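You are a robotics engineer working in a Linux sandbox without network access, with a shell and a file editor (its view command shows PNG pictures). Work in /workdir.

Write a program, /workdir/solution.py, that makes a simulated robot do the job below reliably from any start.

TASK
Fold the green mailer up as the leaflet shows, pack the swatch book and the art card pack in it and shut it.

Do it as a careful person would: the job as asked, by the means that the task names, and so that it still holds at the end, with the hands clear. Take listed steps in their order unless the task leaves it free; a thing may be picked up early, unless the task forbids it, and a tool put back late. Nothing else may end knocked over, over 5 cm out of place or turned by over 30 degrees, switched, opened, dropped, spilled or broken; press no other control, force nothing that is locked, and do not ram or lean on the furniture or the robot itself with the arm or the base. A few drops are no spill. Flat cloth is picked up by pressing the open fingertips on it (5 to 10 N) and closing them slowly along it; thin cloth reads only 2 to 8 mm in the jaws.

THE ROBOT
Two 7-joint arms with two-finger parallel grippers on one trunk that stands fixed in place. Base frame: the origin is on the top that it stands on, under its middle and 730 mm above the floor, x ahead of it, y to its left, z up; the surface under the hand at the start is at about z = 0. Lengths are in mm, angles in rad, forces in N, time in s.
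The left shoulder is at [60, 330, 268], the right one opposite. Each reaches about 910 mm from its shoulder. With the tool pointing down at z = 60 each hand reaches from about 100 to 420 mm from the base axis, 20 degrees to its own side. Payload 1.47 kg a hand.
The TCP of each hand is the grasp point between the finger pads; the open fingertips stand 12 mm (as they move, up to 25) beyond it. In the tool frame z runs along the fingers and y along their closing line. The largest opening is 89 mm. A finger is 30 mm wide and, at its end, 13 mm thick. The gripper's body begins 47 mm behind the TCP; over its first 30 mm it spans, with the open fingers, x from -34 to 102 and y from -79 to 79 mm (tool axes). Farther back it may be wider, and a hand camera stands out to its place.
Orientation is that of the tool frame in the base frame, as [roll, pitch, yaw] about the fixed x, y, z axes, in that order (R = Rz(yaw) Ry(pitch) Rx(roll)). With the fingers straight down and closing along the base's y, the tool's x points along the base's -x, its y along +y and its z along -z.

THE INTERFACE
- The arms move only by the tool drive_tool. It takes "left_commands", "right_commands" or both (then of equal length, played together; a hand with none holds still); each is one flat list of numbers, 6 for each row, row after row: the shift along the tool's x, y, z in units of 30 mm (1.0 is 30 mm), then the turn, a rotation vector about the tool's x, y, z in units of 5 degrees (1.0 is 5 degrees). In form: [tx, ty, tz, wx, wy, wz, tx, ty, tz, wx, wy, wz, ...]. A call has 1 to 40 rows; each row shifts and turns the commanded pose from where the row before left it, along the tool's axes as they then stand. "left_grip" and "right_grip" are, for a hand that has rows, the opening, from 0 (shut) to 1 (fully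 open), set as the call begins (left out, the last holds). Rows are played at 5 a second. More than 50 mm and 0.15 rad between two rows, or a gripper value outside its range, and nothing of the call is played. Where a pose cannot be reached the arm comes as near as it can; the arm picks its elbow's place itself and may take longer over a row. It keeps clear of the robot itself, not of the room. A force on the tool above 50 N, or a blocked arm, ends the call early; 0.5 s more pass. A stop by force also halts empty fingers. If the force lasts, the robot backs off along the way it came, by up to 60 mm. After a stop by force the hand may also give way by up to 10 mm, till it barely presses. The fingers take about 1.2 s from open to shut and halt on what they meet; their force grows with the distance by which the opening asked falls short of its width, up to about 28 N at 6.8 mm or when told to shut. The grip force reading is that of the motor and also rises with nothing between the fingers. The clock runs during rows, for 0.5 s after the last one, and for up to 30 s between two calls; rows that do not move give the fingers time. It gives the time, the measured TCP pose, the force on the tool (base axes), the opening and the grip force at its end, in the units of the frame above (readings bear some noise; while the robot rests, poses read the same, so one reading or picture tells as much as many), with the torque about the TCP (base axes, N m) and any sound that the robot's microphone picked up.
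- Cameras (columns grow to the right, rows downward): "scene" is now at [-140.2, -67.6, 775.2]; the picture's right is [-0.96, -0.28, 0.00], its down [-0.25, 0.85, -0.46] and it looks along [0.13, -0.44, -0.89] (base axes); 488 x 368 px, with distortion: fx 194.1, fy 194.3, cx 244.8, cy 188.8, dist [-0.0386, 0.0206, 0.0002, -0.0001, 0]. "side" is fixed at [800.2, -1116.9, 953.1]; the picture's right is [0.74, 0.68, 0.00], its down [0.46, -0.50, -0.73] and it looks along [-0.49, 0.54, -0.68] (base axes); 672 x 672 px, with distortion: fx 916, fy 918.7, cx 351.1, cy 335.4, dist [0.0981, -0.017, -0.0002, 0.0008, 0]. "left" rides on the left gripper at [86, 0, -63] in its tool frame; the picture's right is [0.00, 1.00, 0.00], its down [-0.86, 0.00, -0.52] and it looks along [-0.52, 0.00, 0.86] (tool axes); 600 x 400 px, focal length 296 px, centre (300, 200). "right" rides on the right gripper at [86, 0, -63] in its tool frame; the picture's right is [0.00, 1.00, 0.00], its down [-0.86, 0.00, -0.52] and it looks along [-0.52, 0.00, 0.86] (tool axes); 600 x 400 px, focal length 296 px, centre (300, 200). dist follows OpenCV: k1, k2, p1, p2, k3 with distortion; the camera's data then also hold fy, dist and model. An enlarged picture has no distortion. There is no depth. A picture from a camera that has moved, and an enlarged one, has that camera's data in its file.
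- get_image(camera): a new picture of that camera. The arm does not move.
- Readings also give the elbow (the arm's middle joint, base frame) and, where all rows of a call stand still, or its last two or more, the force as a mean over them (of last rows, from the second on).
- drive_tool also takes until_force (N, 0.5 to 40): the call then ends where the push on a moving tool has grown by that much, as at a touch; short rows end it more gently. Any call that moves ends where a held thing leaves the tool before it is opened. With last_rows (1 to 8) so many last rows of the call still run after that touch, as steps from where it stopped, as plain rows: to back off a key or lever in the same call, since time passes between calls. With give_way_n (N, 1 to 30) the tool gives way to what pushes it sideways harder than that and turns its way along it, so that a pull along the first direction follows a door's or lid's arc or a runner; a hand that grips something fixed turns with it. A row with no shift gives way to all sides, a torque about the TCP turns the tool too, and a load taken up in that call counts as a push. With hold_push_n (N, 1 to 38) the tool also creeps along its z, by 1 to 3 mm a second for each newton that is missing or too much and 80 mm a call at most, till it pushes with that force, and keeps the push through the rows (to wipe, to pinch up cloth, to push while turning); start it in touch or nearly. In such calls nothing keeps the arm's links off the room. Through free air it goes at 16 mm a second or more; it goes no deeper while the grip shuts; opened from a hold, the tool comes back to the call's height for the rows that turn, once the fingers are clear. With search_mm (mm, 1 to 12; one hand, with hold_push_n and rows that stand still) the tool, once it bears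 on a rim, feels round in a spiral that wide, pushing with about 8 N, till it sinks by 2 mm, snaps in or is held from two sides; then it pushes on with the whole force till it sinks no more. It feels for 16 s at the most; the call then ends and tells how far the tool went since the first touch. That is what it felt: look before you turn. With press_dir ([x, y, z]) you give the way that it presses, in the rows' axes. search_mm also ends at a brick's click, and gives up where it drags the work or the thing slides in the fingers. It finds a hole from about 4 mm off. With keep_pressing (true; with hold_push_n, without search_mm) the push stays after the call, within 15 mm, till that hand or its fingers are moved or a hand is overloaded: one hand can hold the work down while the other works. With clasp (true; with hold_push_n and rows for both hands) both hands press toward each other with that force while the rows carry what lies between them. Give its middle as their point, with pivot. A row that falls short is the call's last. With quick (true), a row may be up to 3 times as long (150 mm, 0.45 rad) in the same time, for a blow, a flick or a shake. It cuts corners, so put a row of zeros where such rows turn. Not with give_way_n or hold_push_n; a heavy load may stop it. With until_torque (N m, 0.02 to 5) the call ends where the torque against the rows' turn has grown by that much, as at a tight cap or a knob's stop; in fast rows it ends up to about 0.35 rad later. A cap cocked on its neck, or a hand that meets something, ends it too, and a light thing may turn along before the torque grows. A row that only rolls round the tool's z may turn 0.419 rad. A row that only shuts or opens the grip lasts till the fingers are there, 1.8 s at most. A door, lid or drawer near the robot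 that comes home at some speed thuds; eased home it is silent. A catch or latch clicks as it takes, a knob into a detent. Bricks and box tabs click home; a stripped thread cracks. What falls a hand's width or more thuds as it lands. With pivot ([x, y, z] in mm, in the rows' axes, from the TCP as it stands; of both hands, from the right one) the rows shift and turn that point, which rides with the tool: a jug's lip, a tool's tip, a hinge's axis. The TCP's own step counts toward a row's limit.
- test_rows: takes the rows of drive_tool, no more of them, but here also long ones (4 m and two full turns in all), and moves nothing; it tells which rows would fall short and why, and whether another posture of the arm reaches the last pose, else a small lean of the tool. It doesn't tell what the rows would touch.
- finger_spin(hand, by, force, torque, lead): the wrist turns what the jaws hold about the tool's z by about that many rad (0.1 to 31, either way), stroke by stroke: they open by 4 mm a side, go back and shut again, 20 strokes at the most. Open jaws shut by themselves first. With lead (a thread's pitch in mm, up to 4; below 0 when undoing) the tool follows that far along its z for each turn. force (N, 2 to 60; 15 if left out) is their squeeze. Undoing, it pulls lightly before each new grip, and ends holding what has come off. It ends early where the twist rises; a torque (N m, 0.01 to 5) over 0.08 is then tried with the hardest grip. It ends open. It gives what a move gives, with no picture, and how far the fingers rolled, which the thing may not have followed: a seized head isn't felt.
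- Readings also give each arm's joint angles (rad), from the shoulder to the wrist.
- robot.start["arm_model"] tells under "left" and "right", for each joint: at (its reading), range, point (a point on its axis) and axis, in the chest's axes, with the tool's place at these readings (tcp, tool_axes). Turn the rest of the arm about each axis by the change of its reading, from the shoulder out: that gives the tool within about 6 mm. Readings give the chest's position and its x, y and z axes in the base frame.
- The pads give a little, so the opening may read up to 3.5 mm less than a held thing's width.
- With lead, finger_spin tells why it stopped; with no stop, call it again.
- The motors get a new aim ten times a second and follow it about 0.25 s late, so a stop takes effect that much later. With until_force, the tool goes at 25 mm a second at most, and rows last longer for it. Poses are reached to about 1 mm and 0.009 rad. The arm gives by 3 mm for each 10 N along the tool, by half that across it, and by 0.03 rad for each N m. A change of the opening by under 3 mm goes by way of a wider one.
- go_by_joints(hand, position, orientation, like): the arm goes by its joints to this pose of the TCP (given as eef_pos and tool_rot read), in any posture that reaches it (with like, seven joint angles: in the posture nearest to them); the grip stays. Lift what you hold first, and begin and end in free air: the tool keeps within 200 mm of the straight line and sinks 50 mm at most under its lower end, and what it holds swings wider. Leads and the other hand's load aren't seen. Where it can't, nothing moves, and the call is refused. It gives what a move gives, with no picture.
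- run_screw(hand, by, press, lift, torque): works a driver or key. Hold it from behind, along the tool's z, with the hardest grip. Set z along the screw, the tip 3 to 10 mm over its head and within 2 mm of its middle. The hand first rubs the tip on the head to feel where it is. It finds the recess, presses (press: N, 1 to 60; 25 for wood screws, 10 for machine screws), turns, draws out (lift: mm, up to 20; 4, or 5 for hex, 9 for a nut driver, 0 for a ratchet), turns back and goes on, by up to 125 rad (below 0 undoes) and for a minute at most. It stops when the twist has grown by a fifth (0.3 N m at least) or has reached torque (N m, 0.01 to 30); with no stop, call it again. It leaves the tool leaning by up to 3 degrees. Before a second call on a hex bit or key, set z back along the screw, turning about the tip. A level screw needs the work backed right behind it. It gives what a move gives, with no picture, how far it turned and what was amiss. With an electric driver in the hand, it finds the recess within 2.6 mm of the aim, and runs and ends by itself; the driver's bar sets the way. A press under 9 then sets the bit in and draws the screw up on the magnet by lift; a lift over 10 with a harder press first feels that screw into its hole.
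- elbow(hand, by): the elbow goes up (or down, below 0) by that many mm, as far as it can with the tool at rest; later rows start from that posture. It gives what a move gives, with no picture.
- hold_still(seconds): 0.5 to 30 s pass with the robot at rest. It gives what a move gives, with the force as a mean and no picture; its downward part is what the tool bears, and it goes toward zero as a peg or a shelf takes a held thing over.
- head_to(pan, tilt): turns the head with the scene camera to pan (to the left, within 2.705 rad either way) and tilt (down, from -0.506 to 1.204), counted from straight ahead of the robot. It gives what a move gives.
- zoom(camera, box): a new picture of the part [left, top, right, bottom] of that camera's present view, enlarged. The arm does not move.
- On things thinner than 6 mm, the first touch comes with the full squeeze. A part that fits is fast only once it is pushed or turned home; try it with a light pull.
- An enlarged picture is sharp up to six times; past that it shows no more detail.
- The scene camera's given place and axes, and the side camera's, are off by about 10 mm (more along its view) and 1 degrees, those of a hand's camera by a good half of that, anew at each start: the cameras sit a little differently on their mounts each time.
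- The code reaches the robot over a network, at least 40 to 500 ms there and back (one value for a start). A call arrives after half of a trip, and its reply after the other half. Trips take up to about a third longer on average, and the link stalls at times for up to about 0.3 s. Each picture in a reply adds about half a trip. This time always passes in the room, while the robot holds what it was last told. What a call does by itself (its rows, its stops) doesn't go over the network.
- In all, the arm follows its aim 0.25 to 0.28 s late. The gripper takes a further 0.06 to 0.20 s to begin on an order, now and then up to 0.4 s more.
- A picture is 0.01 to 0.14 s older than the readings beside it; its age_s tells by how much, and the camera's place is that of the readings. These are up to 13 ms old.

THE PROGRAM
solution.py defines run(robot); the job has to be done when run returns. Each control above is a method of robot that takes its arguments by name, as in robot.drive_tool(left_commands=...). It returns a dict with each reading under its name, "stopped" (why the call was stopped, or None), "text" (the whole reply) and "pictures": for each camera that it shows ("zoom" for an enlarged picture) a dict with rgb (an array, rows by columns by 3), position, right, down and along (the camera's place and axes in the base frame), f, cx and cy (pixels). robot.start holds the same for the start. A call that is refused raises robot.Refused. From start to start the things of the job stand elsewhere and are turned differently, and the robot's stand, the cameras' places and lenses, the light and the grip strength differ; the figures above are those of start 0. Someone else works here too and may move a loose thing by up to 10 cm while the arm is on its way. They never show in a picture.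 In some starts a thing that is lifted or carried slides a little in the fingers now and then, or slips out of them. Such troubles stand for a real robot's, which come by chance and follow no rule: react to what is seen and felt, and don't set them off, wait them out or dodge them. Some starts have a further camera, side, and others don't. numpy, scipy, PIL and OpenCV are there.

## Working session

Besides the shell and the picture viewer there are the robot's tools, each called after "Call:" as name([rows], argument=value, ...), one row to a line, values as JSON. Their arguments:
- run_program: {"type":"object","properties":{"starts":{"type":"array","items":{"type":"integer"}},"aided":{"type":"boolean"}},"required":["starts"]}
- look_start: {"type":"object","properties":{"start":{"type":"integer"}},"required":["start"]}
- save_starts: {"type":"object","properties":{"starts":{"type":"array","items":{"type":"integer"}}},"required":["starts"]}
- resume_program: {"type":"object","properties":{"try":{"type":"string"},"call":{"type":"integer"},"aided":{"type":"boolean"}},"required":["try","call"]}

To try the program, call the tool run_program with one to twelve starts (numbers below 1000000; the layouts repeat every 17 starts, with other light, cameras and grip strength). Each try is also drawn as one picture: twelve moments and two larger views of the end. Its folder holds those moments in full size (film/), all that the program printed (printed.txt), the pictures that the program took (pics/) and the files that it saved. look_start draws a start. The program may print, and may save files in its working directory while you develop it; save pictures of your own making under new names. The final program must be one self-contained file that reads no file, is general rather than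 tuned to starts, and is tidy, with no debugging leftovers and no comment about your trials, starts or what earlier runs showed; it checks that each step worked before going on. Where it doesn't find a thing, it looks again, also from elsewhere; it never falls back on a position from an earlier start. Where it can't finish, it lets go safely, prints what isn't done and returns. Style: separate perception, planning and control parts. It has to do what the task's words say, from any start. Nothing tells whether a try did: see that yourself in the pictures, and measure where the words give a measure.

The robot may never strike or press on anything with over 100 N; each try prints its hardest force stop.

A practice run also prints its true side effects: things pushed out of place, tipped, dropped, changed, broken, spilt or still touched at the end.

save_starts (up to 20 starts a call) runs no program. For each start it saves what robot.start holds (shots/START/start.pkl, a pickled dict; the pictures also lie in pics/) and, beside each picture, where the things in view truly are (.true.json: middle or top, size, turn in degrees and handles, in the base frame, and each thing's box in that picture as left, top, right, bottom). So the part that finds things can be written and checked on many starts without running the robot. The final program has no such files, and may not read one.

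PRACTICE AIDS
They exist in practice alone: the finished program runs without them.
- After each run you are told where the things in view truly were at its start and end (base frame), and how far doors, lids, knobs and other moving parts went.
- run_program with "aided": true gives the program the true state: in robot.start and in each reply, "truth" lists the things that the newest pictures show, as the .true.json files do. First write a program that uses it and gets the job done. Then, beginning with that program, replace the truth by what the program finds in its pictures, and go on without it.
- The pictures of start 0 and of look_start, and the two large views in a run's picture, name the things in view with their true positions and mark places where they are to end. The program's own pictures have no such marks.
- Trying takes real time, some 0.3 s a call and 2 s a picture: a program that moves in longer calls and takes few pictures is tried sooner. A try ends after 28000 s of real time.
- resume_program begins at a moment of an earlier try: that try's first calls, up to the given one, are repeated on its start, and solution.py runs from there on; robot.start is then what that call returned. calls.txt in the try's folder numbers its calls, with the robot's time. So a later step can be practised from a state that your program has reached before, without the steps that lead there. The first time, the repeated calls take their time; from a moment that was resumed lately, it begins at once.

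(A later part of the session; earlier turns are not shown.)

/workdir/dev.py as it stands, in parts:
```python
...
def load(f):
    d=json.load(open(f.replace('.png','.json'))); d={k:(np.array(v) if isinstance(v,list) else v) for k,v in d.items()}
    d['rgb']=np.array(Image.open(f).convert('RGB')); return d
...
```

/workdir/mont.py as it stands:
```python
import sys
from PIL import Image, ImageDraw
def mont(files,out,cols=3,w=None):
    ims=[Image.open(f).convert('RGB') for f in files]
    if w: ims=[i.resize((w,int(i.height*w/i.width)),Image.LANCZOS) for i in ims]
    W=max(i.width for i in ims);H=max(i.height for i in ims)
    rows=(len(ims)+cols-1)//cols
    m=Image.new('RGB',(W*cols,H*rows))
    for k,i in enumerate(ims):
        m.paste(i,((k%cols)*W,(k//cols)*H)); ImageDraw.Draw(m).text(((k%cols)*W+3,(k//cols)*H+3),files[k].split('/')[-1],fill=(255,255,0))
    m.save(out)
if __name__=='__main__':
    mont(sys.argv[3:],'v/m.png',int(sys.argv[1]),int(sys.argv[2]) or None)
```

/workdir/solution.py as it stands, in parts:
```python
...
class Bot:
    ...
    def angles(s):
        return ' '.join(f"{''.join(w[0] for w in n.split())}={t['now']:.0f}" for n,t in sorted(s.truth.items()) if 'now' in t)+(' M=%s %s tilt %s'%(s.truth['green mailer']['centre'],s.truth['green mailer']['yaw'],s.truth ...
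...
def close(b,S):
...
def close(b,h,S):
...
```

View /workdir/v/m.png

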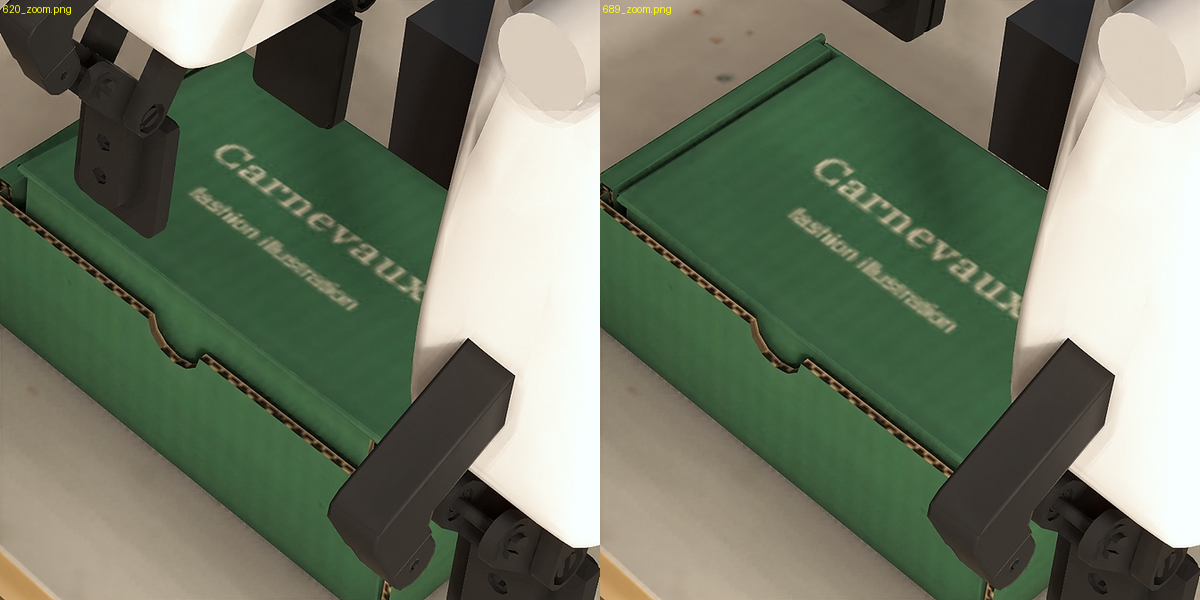

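```bash
cd /workdir
python3 mont.py 4 400 $(for i in 0 1 2 3 4 5 6 7 8 9 10 11 12 13 14 15; do echo shots/$i/pics/000_scene.png; done); cat shots/0/pics/000_scene.json; python3 -c "
import pickle
s=pickle.load(open('shots/0/start.pkl','rb')); print([k for k in s]); print({k:v for k,v in s['pictures']['scene'].items() if k!='rgb'}); print({k:v for k,v in s['pictures']['left'].items() if k!='rgb'}); print(s['arm_model']['right'])"
```

```text
{"position": [-140.2, -67.6, 775.2], "right": [-0.9597, -0.2811, 0.0], "down": [-0.2497, 0.8525, -0.4592], "along": [0.1291, -0.4407, -0.8883], "f": 194.1, "cx": 244.8, "cy": 188.8, "fy": 194.3, "dist": [-0.0386, 0.0206, 0.0002, -0.0001, 0], "model": "radial", "age_s": 0.044}['stopped', 'text', 'time_s', 'left_eef_pos', 'left_tool_rot', 'left_ft_force', 'left_moment', 'left_width', 'left_finger_force', 'left_joint angles', 'left_elbow', 'right_eef_pos', 'right_tool_rot', 'right_ft_force', 'right_moment', 'right_width', 'right_finger_force', 'right_joint angles', 'right_elbow', 'chest position', 'chest axes', 'head pan, tilt', 'pictures', 'arm_model']
{'position': array([-140.2,  -67.6,  775.2]), 'right': array([-0.9597, -0.2811,  0.    ]), 'down': array([-0.2497,  0.8525, -0.4592]), 'along': array([ 0.1291, -0.4407, -0.8883]), 'f': 194.1, 'cx': 244.8, 'cy': 188.8, 'fy': 194.3, 'dist': array([-0.0386,  0.0206,  0.0002, -0.0001,  0.    ]), 'model': 'radial', 'age_s': 0.044}
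{'position': array([373.1, -51.8, 318.2]), 'right': array([-5.0e-04,  1.0e+00,  1.2e-03]), 'down': array([ 8.556e-01, -2.000e-04,  5.176e-01]), 'along': array([ 0.5176,  0.0013, -0.8556]), 'f': 296.2, 'cx': 300.0, 'cy': 200.0, 'age_s': 0.024}
{'at': [-1.47096, -0.23353, -0.07348, 2.26683, -0.01902, 1.10776, 1.60745], 'range': [[-3.05433, 3.05433], [-2.02458, 2.05949], [-3.05433, 3.05433], [-0.05236, 3.15905], [-3.05433, 3.05433], [-1.65806, 3.10669], [-3.05433, 3.05433]], 'point': [[60.0, -330.0, 0.0], [60.0, -330.0, 0.0], [53.2, -262.5, 285.1], [54.5, -313.6, 297.2], [65.5, -654.5, 213.6], [65.5, -654.5, 213.6], [68.3, -730.4, 116.6]], 'axis': [[0.0, 0.0, 1.0], [0.995, 0.0997, 0.0], [-0.0231, 0.2303, 0.9729], [0.9995, 0.0283, 0.017], [0.0329, -0.8941, -0.4466], [0.9993, 0.0367, 0.0], [0.0, 0.0, -1.0]], 'slides': [False, False, False, False, False, False, False], 'tcp': [68.4, -730.4, -33.2], 'tool_axes': [[-1.0, 0.0, 0.0], [0.0, 1.0, 0.0], [0.0, 0.0, -1.0]]}
```

View /workdir/v/m.png

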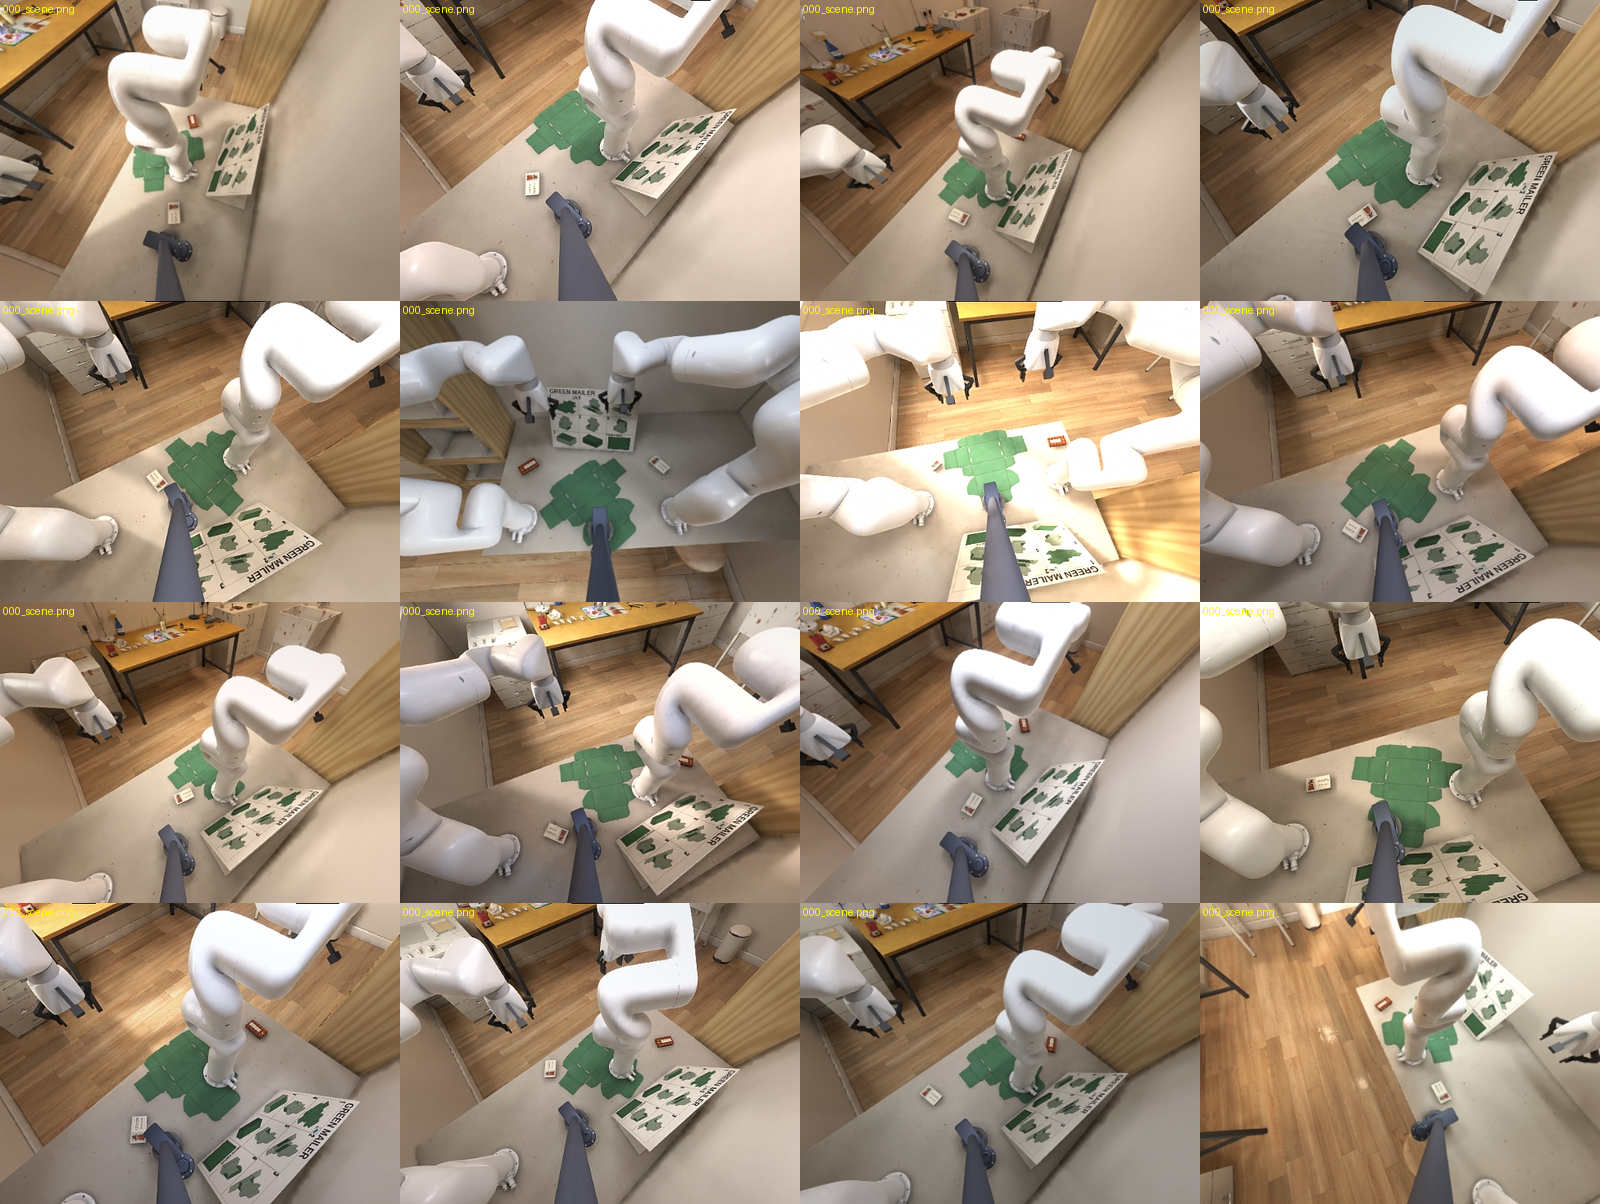

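```bash
cd /workdir; ls; wc -l *.py
```

```text
L.py
dev.py
ev.py
exp.py
lib0.py
lib1.py
lib2.py
lib3.py
lib4.py
lib5.py
lib6.py
mk
model.py
mont.py
pics
pr
runs
s1.py
seq.py
shots
solution.py
start0
sw.py
t1.py
t2.py
t3.py
t4.py
t5.py
t6.py
t7.py
t8.py
tab.py
v
   755 L.py
    25 dev.py
    40 ev.py
     9 exp.py
   125 lib0.py
    99 lib1.py
   119 lib2.py
    62 lib3.py
   134 lib4.py
    77 lib5.py
    90 lib6.py
    49 model.py
    13 mont.py
    19 s1.py
     8 seq.py
   764 solution.py
    34 sw.py
     7 t1.py
    12 t2.py
     8 t3.py
    18 t4.py
     7 t5.py
    12 t6.py
    11 t7.py
     6 t8.py
    10 tab.py
  2513 total
```

```bash
cd /workdir; cat lib0.py lib1.py model.py
```

```text
import numpy as np
from scipy.spatial.transform import Rotation as Rot
np.set_printoptions(precision=1,suppress=True,linewidth=200)
def unit(v):
    v=np.asarray(v,float); return v/np.linalg.norm(v)
def T(R,p):
    M=np.eye(4); M[:3,:3]=R; M[:3,3]=p; return M
def rotv(v): return Rot.from_rotvec(v).as_matrix()
def axes(z,y):
    z=unit(z); y=unit(np.asarray(y,float)-z*np.dot(y,z)); return np.column_stack([np.cross(y,z),y,z])
LOG=[]
class Bot:
    def __init__(s,robot):
        s.r=robot; s.ey={}; s.last=robot.start; s.cmd={h:s.pose(h) for h in('left','right')}; s.truth={}; s.take(robot.start)
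    def take(s,r):
        if 'left_eef_pos' in r:
            s.last=r
            for h in('left','right'):
                if abs(r[h+'_elbow'][1])>412 and r['time_s']>6 and s.ey.get(h,0)<abs(r[h+'_elbow'][1])-3: print('ELBOW',h,r['time_s'],r[h+'_elbow'])
                s.ey[h]=abs(r[h+'_elbow'][1])
        if 'passed its limit' in (r.get('stopped') or '') or 'block' in (r.get('stopped') or ''): print('!!',r['time_s'],r['stopped'][:120])
        for l in r.get('text','').split('\n'):
            if 'sound' in l or 'click' in l or 'heard' in l: print('SOUND',l[:150])
        for t in r.get('truth',[]) or []: s.truth[t['name'].replace('green mailer ','')]=t
        return r
    def pose(s,h): return T(Rot.from_euler('xyz',s.last[h+'_tool_rot']).as_matrix(),s.last[h+'_eef_pos'])
    def F(s,h): return np.array(s.last[h+'_ft_force'])
    def rows(s,A,way,step,ang):
        out=[]
        for B in way:
            w=Rot.from_matrix(A[:3,:3].T@B[:3,:3]).as_rotvec(); d=B[:3,3]-A[:3,3]
            n=max(1,int(np.ceil(max(np.linalg.norm(d)/step,np.linalg.norm(w)/ang)-1e-6)))
            R=A[:3,:3]
            for i in range(n):
                out.append(np.r_[R.T@d/n/30,np.degrees(w)/n/5]); R=R@rotv(w/n)
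            A=B
        return out
    def move(s,h,way,step=30,ang=0.12,grip=None,still=0,meas=False,**kw):
        if isinstance(way,np.ndarray): way=[way]
        rows=s.rows(s.pose(h) if meas else s.cmd[h],way,step,ang)+[np.zeros(6)]*still
        for i in range(0,len(rows),40):
            a={h+'_commands':[float(x) for x in np.concatenate(rows[i:i+40])]}
            if grip is not None: a[h+'_grip']=grip
            q0=s.last[h+'_joint angles']; P0=s.pose(h); r=s.take(s.r.drive_tool(**a,**kw)); LOG.append((h,q0,P0,rows[i:i+40],r[h+'_joint angles'],r['stopped']))
            if r['stopped']: break
        if 'short' in r['text']: print('SHORT',[l for l in r['text'].split('\n') if 'short' in l][0][:200])
        s.cmd[h]=way[-1].copy() if not r['stopped'] and 'hold_push_n' not in kw else s.pose(h)
        return r
    def jump(s,h,P,like=None):
        kw={} if like is None else {'like':like}
        r=s.take(s.r.go_by_joints(hand=h,position=P[:3,3].tolist(),orientation=Rot.from_matrix(P[:3,:3]).as_euler('xyz').tolist(),**kw)); s.cmd[h]=P.copy(); return r
    def look(s,c='side'):
        s.truth={}; r=s.take(s.r.get_image(camera=c)); return r
    def angles(s):
        return ' '.join(f"{''.join(w[0] for w in n.split())}={t['now']:.0f}" for n,t in sorted(s.truth.items()) if 'now' in t)+(' M=%s %s tilt %s'%(s.truth['green mailer']['centre'],s.truth['green mailer']['yaw'],s.truth['green mailer']['tilt']) if 'green mailer' in s.truth else '')
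    def say(s,h,tag=''):
        print(tag,h[0],s.pose(h)[:3,3],'F',s.F(h),'w',s.last[h+'_width'],'ey %.0f'%s.last[h+'_elbow'][1],(s.last['stopped'] or '').replace('the force on the tool changed by as much as was asked','touch').split(';')[0][:150])
def frame(t):
    return T(rotv([0,0,np.radians(t['yaw'])]),[t['centre'][0],t['centre'][1],0])
Z=np.array([0,0,1.])
def tip(w): return 12.2+np.sqrt(55**2-(w/2-8.985)**2)-42.04
PTS=np.array([[0,0,0],[0,0,0],[0,0,293],[52.5,0,293],[-25,0,635.5],[-25,0,635.5],[-101,0,732.5]])
LO=np.array([-3.054,-2.024,-3.054,-0.052,-3.054,-1.658,-3.054]);HI=np.array([3.054,2.059,3.054,3.159,3.054,3.106,3.054])
def fk(h,q):
    sg=1 if h=='right' else -1
    R=np.eye(3); p=np.array([60,-330.*sg,268]); prev=np.zeros(3); ax=[];pt=[]
    for i in range(7):
        p=p+R@(PTS[i]-prev); prev=PTS[i]; c,s=np.cos(q[i]),np.sin(q[i])
        if i%2: a=R[:,1]; R=R@np.array([[c,0,s],[0,1,0],[-s,0,c]])
        else: a=R[:,2]*sg; s*=sg; R=R@np.array([[c,-s,0],[s,c,0],[0,0,1]])
        ax.append(a);pt.append(p)
    return T(R@np.diag([-1,-1,1]),p+R@[0,0,149.8]),np.array(ax),np.array(pt)
def pcost(q,ax,pt):
    ey=abs(pt[3,1])-390; g=np.zeros(7)
    c=0.5*q[2]**2+0.6*q[4]**2+12*max(q[3]-2.6,0)**2+4*max(abs(q[6])-2.6,0)**2+(max(ey,0)/40)**2
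    g[2]=q[2]; g[4]=1.2*q[4]; g[3]=24*max(q[3]-2.6,0); g[6]=8*max(abs(q[6])-2.6,0)*np.sign(q[6])
    if ey>0: g[:3]+=2*ey/1600*np.sign(pt[3,1])*np.cross(ax[:3],pt[3]-pt[:3])[:,1]
    return c,g
def ik(h,P,q,it=60):
    q=np.array(q,float)
    for k in range(it):
        X,ax,pt=fk(h,q)
        e=np.r_[(P[:3,3]-X[:3,3])/300,Rot.from_matrix(P[:3,:3]@X[:3,:3].T).as_rotvec()]
        J=np.vstack([np.cross(ax,X[:3,3]-pt).T/300,ax.T])
        Ji=J.T@np.linalg.inv(J@J.T+1e-4*np.eye(6))
        c,g=pcost(q,ax,pt)
        n=(np.eye(7)-Ji@J)@g*0.1*(k<it-6); n*=min(1,0.08/(np.abs(n).max()+1e-9))
        d=Ji@e-n
        q=np.clip(q+d*min(1,0.4/(np.abs(d).max()+1e-9)),LO+0.03,HI-0.03)
    return q,np.linalg.norm(e),c
def seed(h,P):
    sg=1 if h=='right' else -1
    a=np.arctan2(P[1,3]+330*sg,P[0,3]-60); best=None
    for q7 in(-2.5,-1,1,2.5):
        q,e,c=ik(h,P,[a*sg,0,0,2,0,1.1,q7])
        c+=e*300
        if best is None or c<best[0]: best=(c,q,e)
    return best[1],best[2]
def goto(b,h,P):
    q,e=seed(h,P); r=b.jump(h,P,like=q.tolist()); 
    if r['stopped'] or e>0.01: print('goto',h,e,r['stopped'])
    return r
def hinge_pose(H,u,beta,w,feat,uz,flip=1):
    """hand leaning outward by beta; feat = offset along outer dir of the reference tip point"""
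    b=np.radians(beta); zt=-Z*np.cos(b)-u*np.sin(b); n=u*np.cos(b)-Z*np.sin(b)
    p=H+u*uz[0]+Z*uz[1]
    return T(axes(zt,n*flip),p-tip(w)*zt-feat*n)
LOCAL={'front wall':(0,-54),'back wall':(0,54),'left outer wall':(-88.3,0),'right outer wall':(88.3,0)}
def mframe(tr):
    m=tr['green mailer']; c=np.array(m['centre'][:2]); a0=np.radians(m['yaw'])
    A=[(0,0)];B=[c]
    for n,l in LOCAL.items():
        if n in tr: A.append(l);B.append(tr[n]['pivot'][:2])
    for s,n in((-1,'left'),(1,'right')):
        if all(abs(tr.get(n+k,{'now':9})['now'])<3 for k in(' outer wall',' wall top',' inner wall')):
            A+=[(s*186.05,0),(s*156.1,0),(s*149.3,0)];B+=[tr[n+' inner wall']['centre'][:2],tr[n+' inner wall']['pivot'][:2],tr[n+' wall top']['pivot'][:2]]
    A=np.array(A,float);B=np.array(B,float); a,bb=A-A.mean(0),B-B.mean(0)
    k=2500
    th=np.arctan2((a[:,0]*bb[:,1]-a[:,1]*bb[:,0]).sum()+k*np.sin(a0),(a*bb).sum()+k*np.cos(a0)); R=rotv([0,0,th])
    return T(R,np.r_[B.mean(0)-R[:2,:2]@A.mean(0),0])
def on_panel(H,u,alpha,r,w,flip=1,lean=0):
    """hand in the panel's plane at fold angle alpha, fingertips at radius r"""
    a=np.radians(alpha); d=u*np.cos(a)+Z*np.sin(a); n=u*np.sin(a)-Z*np.cos(a)
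    zt=rotv(n*np.radians(lean))@-d
    return T(axes(zt,n*flip),H+1.5*Z+d*r-tip(w)*zt)
X=np.array([1.,0,0]);Y=np.array([0,1.,0])
def sh(P,d):
    Q=P.copy(); Q[:3,3]+=d; return Q
def place(R,p,feat): return T(R,np.asarray(p,float)-R@np.asarray(feat,float))
def lean(u,beta,cam=1,side=0):
    """tool x = cam*u, top leaning toward u by beta, and toward cross(Z,u) by side"""
    b=np.radians(beta); z=-Z*np.cos(b)-u*np.sin(b); x=cam*(u*np.cos(b)-Z*np.sin(b))
    return rotv(-u*np.radians(side))@np.column_stack([x,np.cross(z,x),z])
def touch(b,h,d,f=3,step=3):
    r=b.move(h,sh(b.cmd[h],d),step=step,until_force=f); b.cmd[h]=b.pose(h); return r
def hold(b,h,p,R,N=28,jump=True,high=60,keep=True):
    P=place(R,p,[0,0,24.4])
    if jump: ready(b,h,sh(P,Z*high))
    b.move(h,sh(P,Z*14),grip=0,still=2); touch(b,h,-Z*25,5)
    o=unit(np.r_[(np.array([60,330. if h=='left' else -330])-p[:2]),0])
    b.move(h,sh(b.cmd[h],-Z*N*0.24+o*N*0.15),step=4)
    for i in range(4):
        F=b.F(h); b.move(h,sh(b.cmd[h],np.r_[F[:2]*0.4,(F[2]-N)*0.22]),step=4)
        if b.F(h)[2]>0.85*N: break
    if keep: b.move(h,[b.cmd[h]],still=3,hold_push_n=N,keep_pressing=True,press_dir=(R.T@-Z).tolist())
    b.say(h,'hold')
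def unhold(b,h,up=60):
    b.move(h,sh(b.pose(h),Z*up),meas=True)
def drag(b,h,goal,R):
    for i in range(6):
        b.look(h); M=mframe(b.truth); d=np.r_[goal,0]-M[:3,3]
        if np.linalg.norm(d)<4: break
        s=d/0.42; s*=min(1,150/np.linalg.norm(s))
        P=place(R,M[:3,3]+3*Z-(s-d)/2,[0,0,24.4])
        b.move(h,sh(P,Z*12),grip=0); touch(b,h,-Z*25); b.move(h,sh(b.cmd[h],-Z*2)); b.move(h,sh(b.cmd[h],s),step=12); b.move(h,sh(b.cmd[h],Z*70))
    print('dragged',i,M[:3,3])
def ang(b,cam='side'):
    b.look(cam); print('   ',b.angles())
def ang2(b):
    t={}
    for c in('side','scene','left','right'):
        b.look(c); t.update(b.truth)
    b.truth=t; print('   ',b.angles())
def boxes(w):
    return np.array([[-16,16,-w/2-13,w/2+13,-25,tip(w)],[-20,20,-min(79,w/2+34),min(79,w/2+34),-60,-25],[-15,15,-90,90,-95,-50],[-34,31,-58,58,-165,-47],[-60,-30,-18,18,-135,-80],[70,112,-22,22,-110,-55],[31,70,-10,10,-130,-100],[-45,45,-45,45,-260,-160]],float)
def cloud(w):
    out=[]
    for B in boxes(w):
        g=np.stack(np.meshgrid(*[np.linspace(B[2*i],B[2*i+1],int((B[2*i+1]-B[2*i])/14)+2) for i in range(3)]),-1).reshape(-1,3); out.append(g)
    return np.vstack(out)
def sdf(P,w,pts):
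    q=(pts-P[:3,3])@P[:3,:3]; B=boxes(w); d=np.maximum(B[:,0::2]-q[:,None],q[:,None]-B[:,1::2])
    return (np.linalg.norm(np.maximum(d,0),axis=2)+np.minimum(d.max(2),0)).min(1)
def gap(way,w,Q,wq):
    c=cloud(wq)@Q[:3,:3].T+Q[:3,3]
    return round(min(sdf(P,w,c).min() for P in way),1)
def D(u,a): return u*np.cos(np.radians(a))+Z*np.sin(np.radians(a))
def lift_edge(b,h,E,u,R,ft,pre=6):
    P=place(R,E+u*7,ft)
    b.move(h,sh(P,Z*10),grip=0,still=2); touch(b,h,-Z*12,2); b.say(h,'table')
    touch(b,h,-u*20,5,step=2); b.say(h,'edge')
    P=b.cmd[h]; b.move(h,sh(P,-u*pre-Z*0.3*pre)); b.say(h,'pre')
    return P
def upright(R):
    z=R[:,2]; w=np.cross(z,-Z); n=np.linalg.norm(w)
    return R if n<1e-6 else rotv(w/n*np.arctan2(n,-z[2]))@R
def ready(b,h,P,z=130,via=None):
    """joint move to an upright pose near P, then rows"""
    s=np.array([60,330. if h=='left' else -330,0]); p=np.r_[P[:2,3] if via is None else via,0]; d=p-s; r=np.linalg.norm(d)
    p=s+d*max(1,320/r); p[2]=max(z,P[2,3])
    goto(b,h,T(upright(P[:3,:3]),p))
    return b.move(h,[T(P[:3,:3],np.r_[P[:2,3],p[2]]),P])
def reach(b,h,way):
    rows=b.rows(b.cmd[h],way,45,0.14)
    return b.r.test_rows(**{h+'_commands':[float(x) for x in np.concatenate(rows[:40])]})['text'][:260]
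def getM(b,quiet=False):
    t={}
    for c in('side','scene','left','right'):
        b.look(c); t.update(b.truth)
    b.truth=t
    if not quiet: print('   ',b.angles())
    M=mframe(t); return M,(lambda x,y,z=0:(M@[x,y,z,1])[:3])
HOME={'left':[350,260,200],'right':[350,-300,200]}
def home(b,h):
    P=b.pose(h); b.move(h,sh(P,Z*max(10,150-P[2,3])),meas=True); goto(b,h,T(lean(X,0,-1) if 0 else lean(Y,0,1 if h=='left' else -1),HOME[h]))
def carry(b,h,goal,yaw=90,xm=-40):
    M,W=getM(b,True); s=1 if h=='left' else -1
    R=lean(M[:3,0]*s,0); P=place(R,W(xm,-58,28),[0,0,24.4])
    ready(b,h,sh(P,Z*60)); b.move(h,b.cmd[h],grip=0.55,still=3); b.move(h,P); b.move(h,P,grip=0,still=5); b.say(h,'grip')
    G=T(rotv([0,0,np.radians(yaw)]),np.r_[goal,0]); Q=G@place(lean(X*s,0),[xm,-54,28],[0,0,24.4])
    b.move(h,Q,step=15); b.move(h,Q,grip=0.55,still=5); b.move(h,sh(Q,Z*70)); 
def move2(b,ways,step=30,ang=0.12,**kw):
    rows={h:b.rows(b.cmd[h],w,step,ang) for h,w in ways.items()}; n=max(len(r) for r in rows.values())
    for h,w in ways.items():
        if len(w)==1 and len(rows[h])<n:
            A=b.cmd[h]; d=np.linalg.norm(w[0][:3,3]-A[:3,3]); rows[h]=b.rows(A,w,max(d,1e-3)/n,ang)
        rows[h]+=[np.zeros(6)]*(n-len(rows[h]))
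    r=b.take(b.r.drive_tool(**{h+'_commands':[float(x) for x in np.concatenate(v)] for h,v in rows.items()},**kw))
    for h,w in ways.items(): b.cmd[h]=b.pose(h) if r['stopped'] else w[-1].copy()
    return r
def zoom(b,p,half=70,cam='side'):
    pic=b.r.get_image(camera=cam)['pictures'][cam]; d=np.asarray(p)-pic['position']; z=d@pic['along']
    u=pic['cx']+pic['f']*(d@pic['right'])/z; v=pic['cy']+pic['f']*(d@pic['down'])/z
    b.r.zoom(camera=cam,box=[int(u-half),int(v-half),int(u+half),int(v+half)])
# name: (parent, hinge point, hinge axis, outline) in the flat blank's frame
def _panels():
    P={'base':(None,None,None,[(-88.3,-54),(88.3,-54),(88.3,54),(-88.3,54)])}
    P['front']=('base',(0,-54),(-1,0),[(-84.8,-54),(-84.8,-114),(-10,-114),(-7,-107),(0,-104),(7,-107),(10,-114),(84.8,-114),(84.8,-54)])
    P['back']=('base',(0,54),(1,0),[(84.8,54),(84.8,115.2),(-84.8,115.2),(-84.8,54)])
    P['lid']=('back',(0,115.2),(1,0),[(77,115.2),(77,219.5),(-77,219.5),(-77,115.2)])
    P['tuck']=('lid',(0,219.5),(1,0),[(72.5,219.5),(72.5,254),(67,268),(53,274),(-53,274),(-67,268),(-72.5,254),(-72.5,219.5)])
    for s,n in((1,'+'),(-1,'-')):
        f=lambda pts:[(s*x,y) for x,y in pts][::s]
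        ear=[(84.8,56),(133.5,56),(133.5,97.5),(109.3,110.5),(84.8,113)]
        P['bear'+n]=('back',(s*84.8,0),(0,-s),f(ear))
        P['fear'+n]=('front',(s*84.8,0),(0,-s),f([(x,-y) for x,y in ear][::-1]))
        P['wing'+n]=('lid',(s*77,0),(0,-s),f([(77,117),(88,119),(100,126),(116,141),(128,161),(128,194),(77,212)]))
        P['outer'+n]=('base',(s*88.3,0),(0,-s),f([(88.3,-54),(149.3,-54),(149.3,54),(88.3,54)]))
        P['top'+n]=('outer'+n,(s*149.3,0),(0,-s),f([(149.3,-51),(156.1,-51),(156.1,51),(149.3,51)]))
        P['inner'+n]=('top'+n,(s*156.1,0),(0,-s),f([(156.1,-51),(213.5,-48),(213.5,-38),(217.4,-38),(217.4,-18),(213.5,-18),(213.5,18),(217.4,18),(217.4,38),(213.5,38),(213.5,48),(156.1,51)]))
    return P
PANELS=_panels()
def frames(fold):
    out={}
    for n,(par,pt,ax,_) in PANELS.items():
        if par is None: out[n]=np.eye(4); continue
        R=rotv(np.r_[ax,0]*np.radians(fold.get(n,0))); p=np.r_[pt,1.5]
        out[n]=out[par]@T(R,p-R@p)
    return out
def outline(fold,M=np.eye(4),z=1.5):
    F=frames(fold)
    return {n:(np.c_[np.array(v[3],float),np.full(len(v[3]),z),np.ones(len(v[3]))]@(M@F[n]).T)[:,:3] for n,v in PANELS.items()}
def _fill(poly,step=5):
    import cv2
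    poly=np.array(poly,np.float32); lo,hi=poly.min(0),poly.max(0)
    g=[(x,y) for x in np.arange(lo[0],hi[0],step) for y in np.arange(lo[1],hi[1],step) if cv2.pointPolygonTest(poly,(float(x),float(y)),False)>=0]
    for a,c in zip(poly,np.roll(poly,-1,0)): g+=list(np.linspace(a,c,int(np.linalg.norm(c-a)/step)+2))
    g=np.array(g); return np.c_[g,np.full(len(g),1.5),np.ones(len(g))]
FILL={n:_fill(v[3]) for n,v in PANELS.items()}
def clear(P,w,fold,M=np.eye(4),lim=12):
    F=frames(fold); out={}
    for n in PANELS:
        d=sdf(P,w,(FILL[n]@(M@F[n]).T)[:,:3]).min()-1.5
        if d<lim: out[n]=round(d)
    return out
TN={'front wall':'front','back wall':'back','lid':'lid','tuck flap':'tuck'}
for a,n in(('right','+'),('left','-')):
    TN.update({a+' front ear':'fear'+n,a+' back ear':'bear'+n,a+' lid wing':'wing'+n,a+' outer wall':'outer'+n,a+' wall top':'top'+n,a+' inner wall':'inner'+n})
def folds(tr): return {TN[n]:t['now'] for n,t in tr.items() if n in TN}
def _ang(s):
    f=folds(s.truth); m=s.truth.get('green mailer')
    return ' '.join(f'{n}={f[n]:.0f}' for n in PANELS if n in f and abs(f[n])>=1.5)+' ?'+','.join(n for n in list(PANELS)[1:] if n not in f)+(' M=%s %s tilt %s'%(m['centre'],m['yaw'],m['tilt']) if m else '')
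Bot.angles=_ang
```

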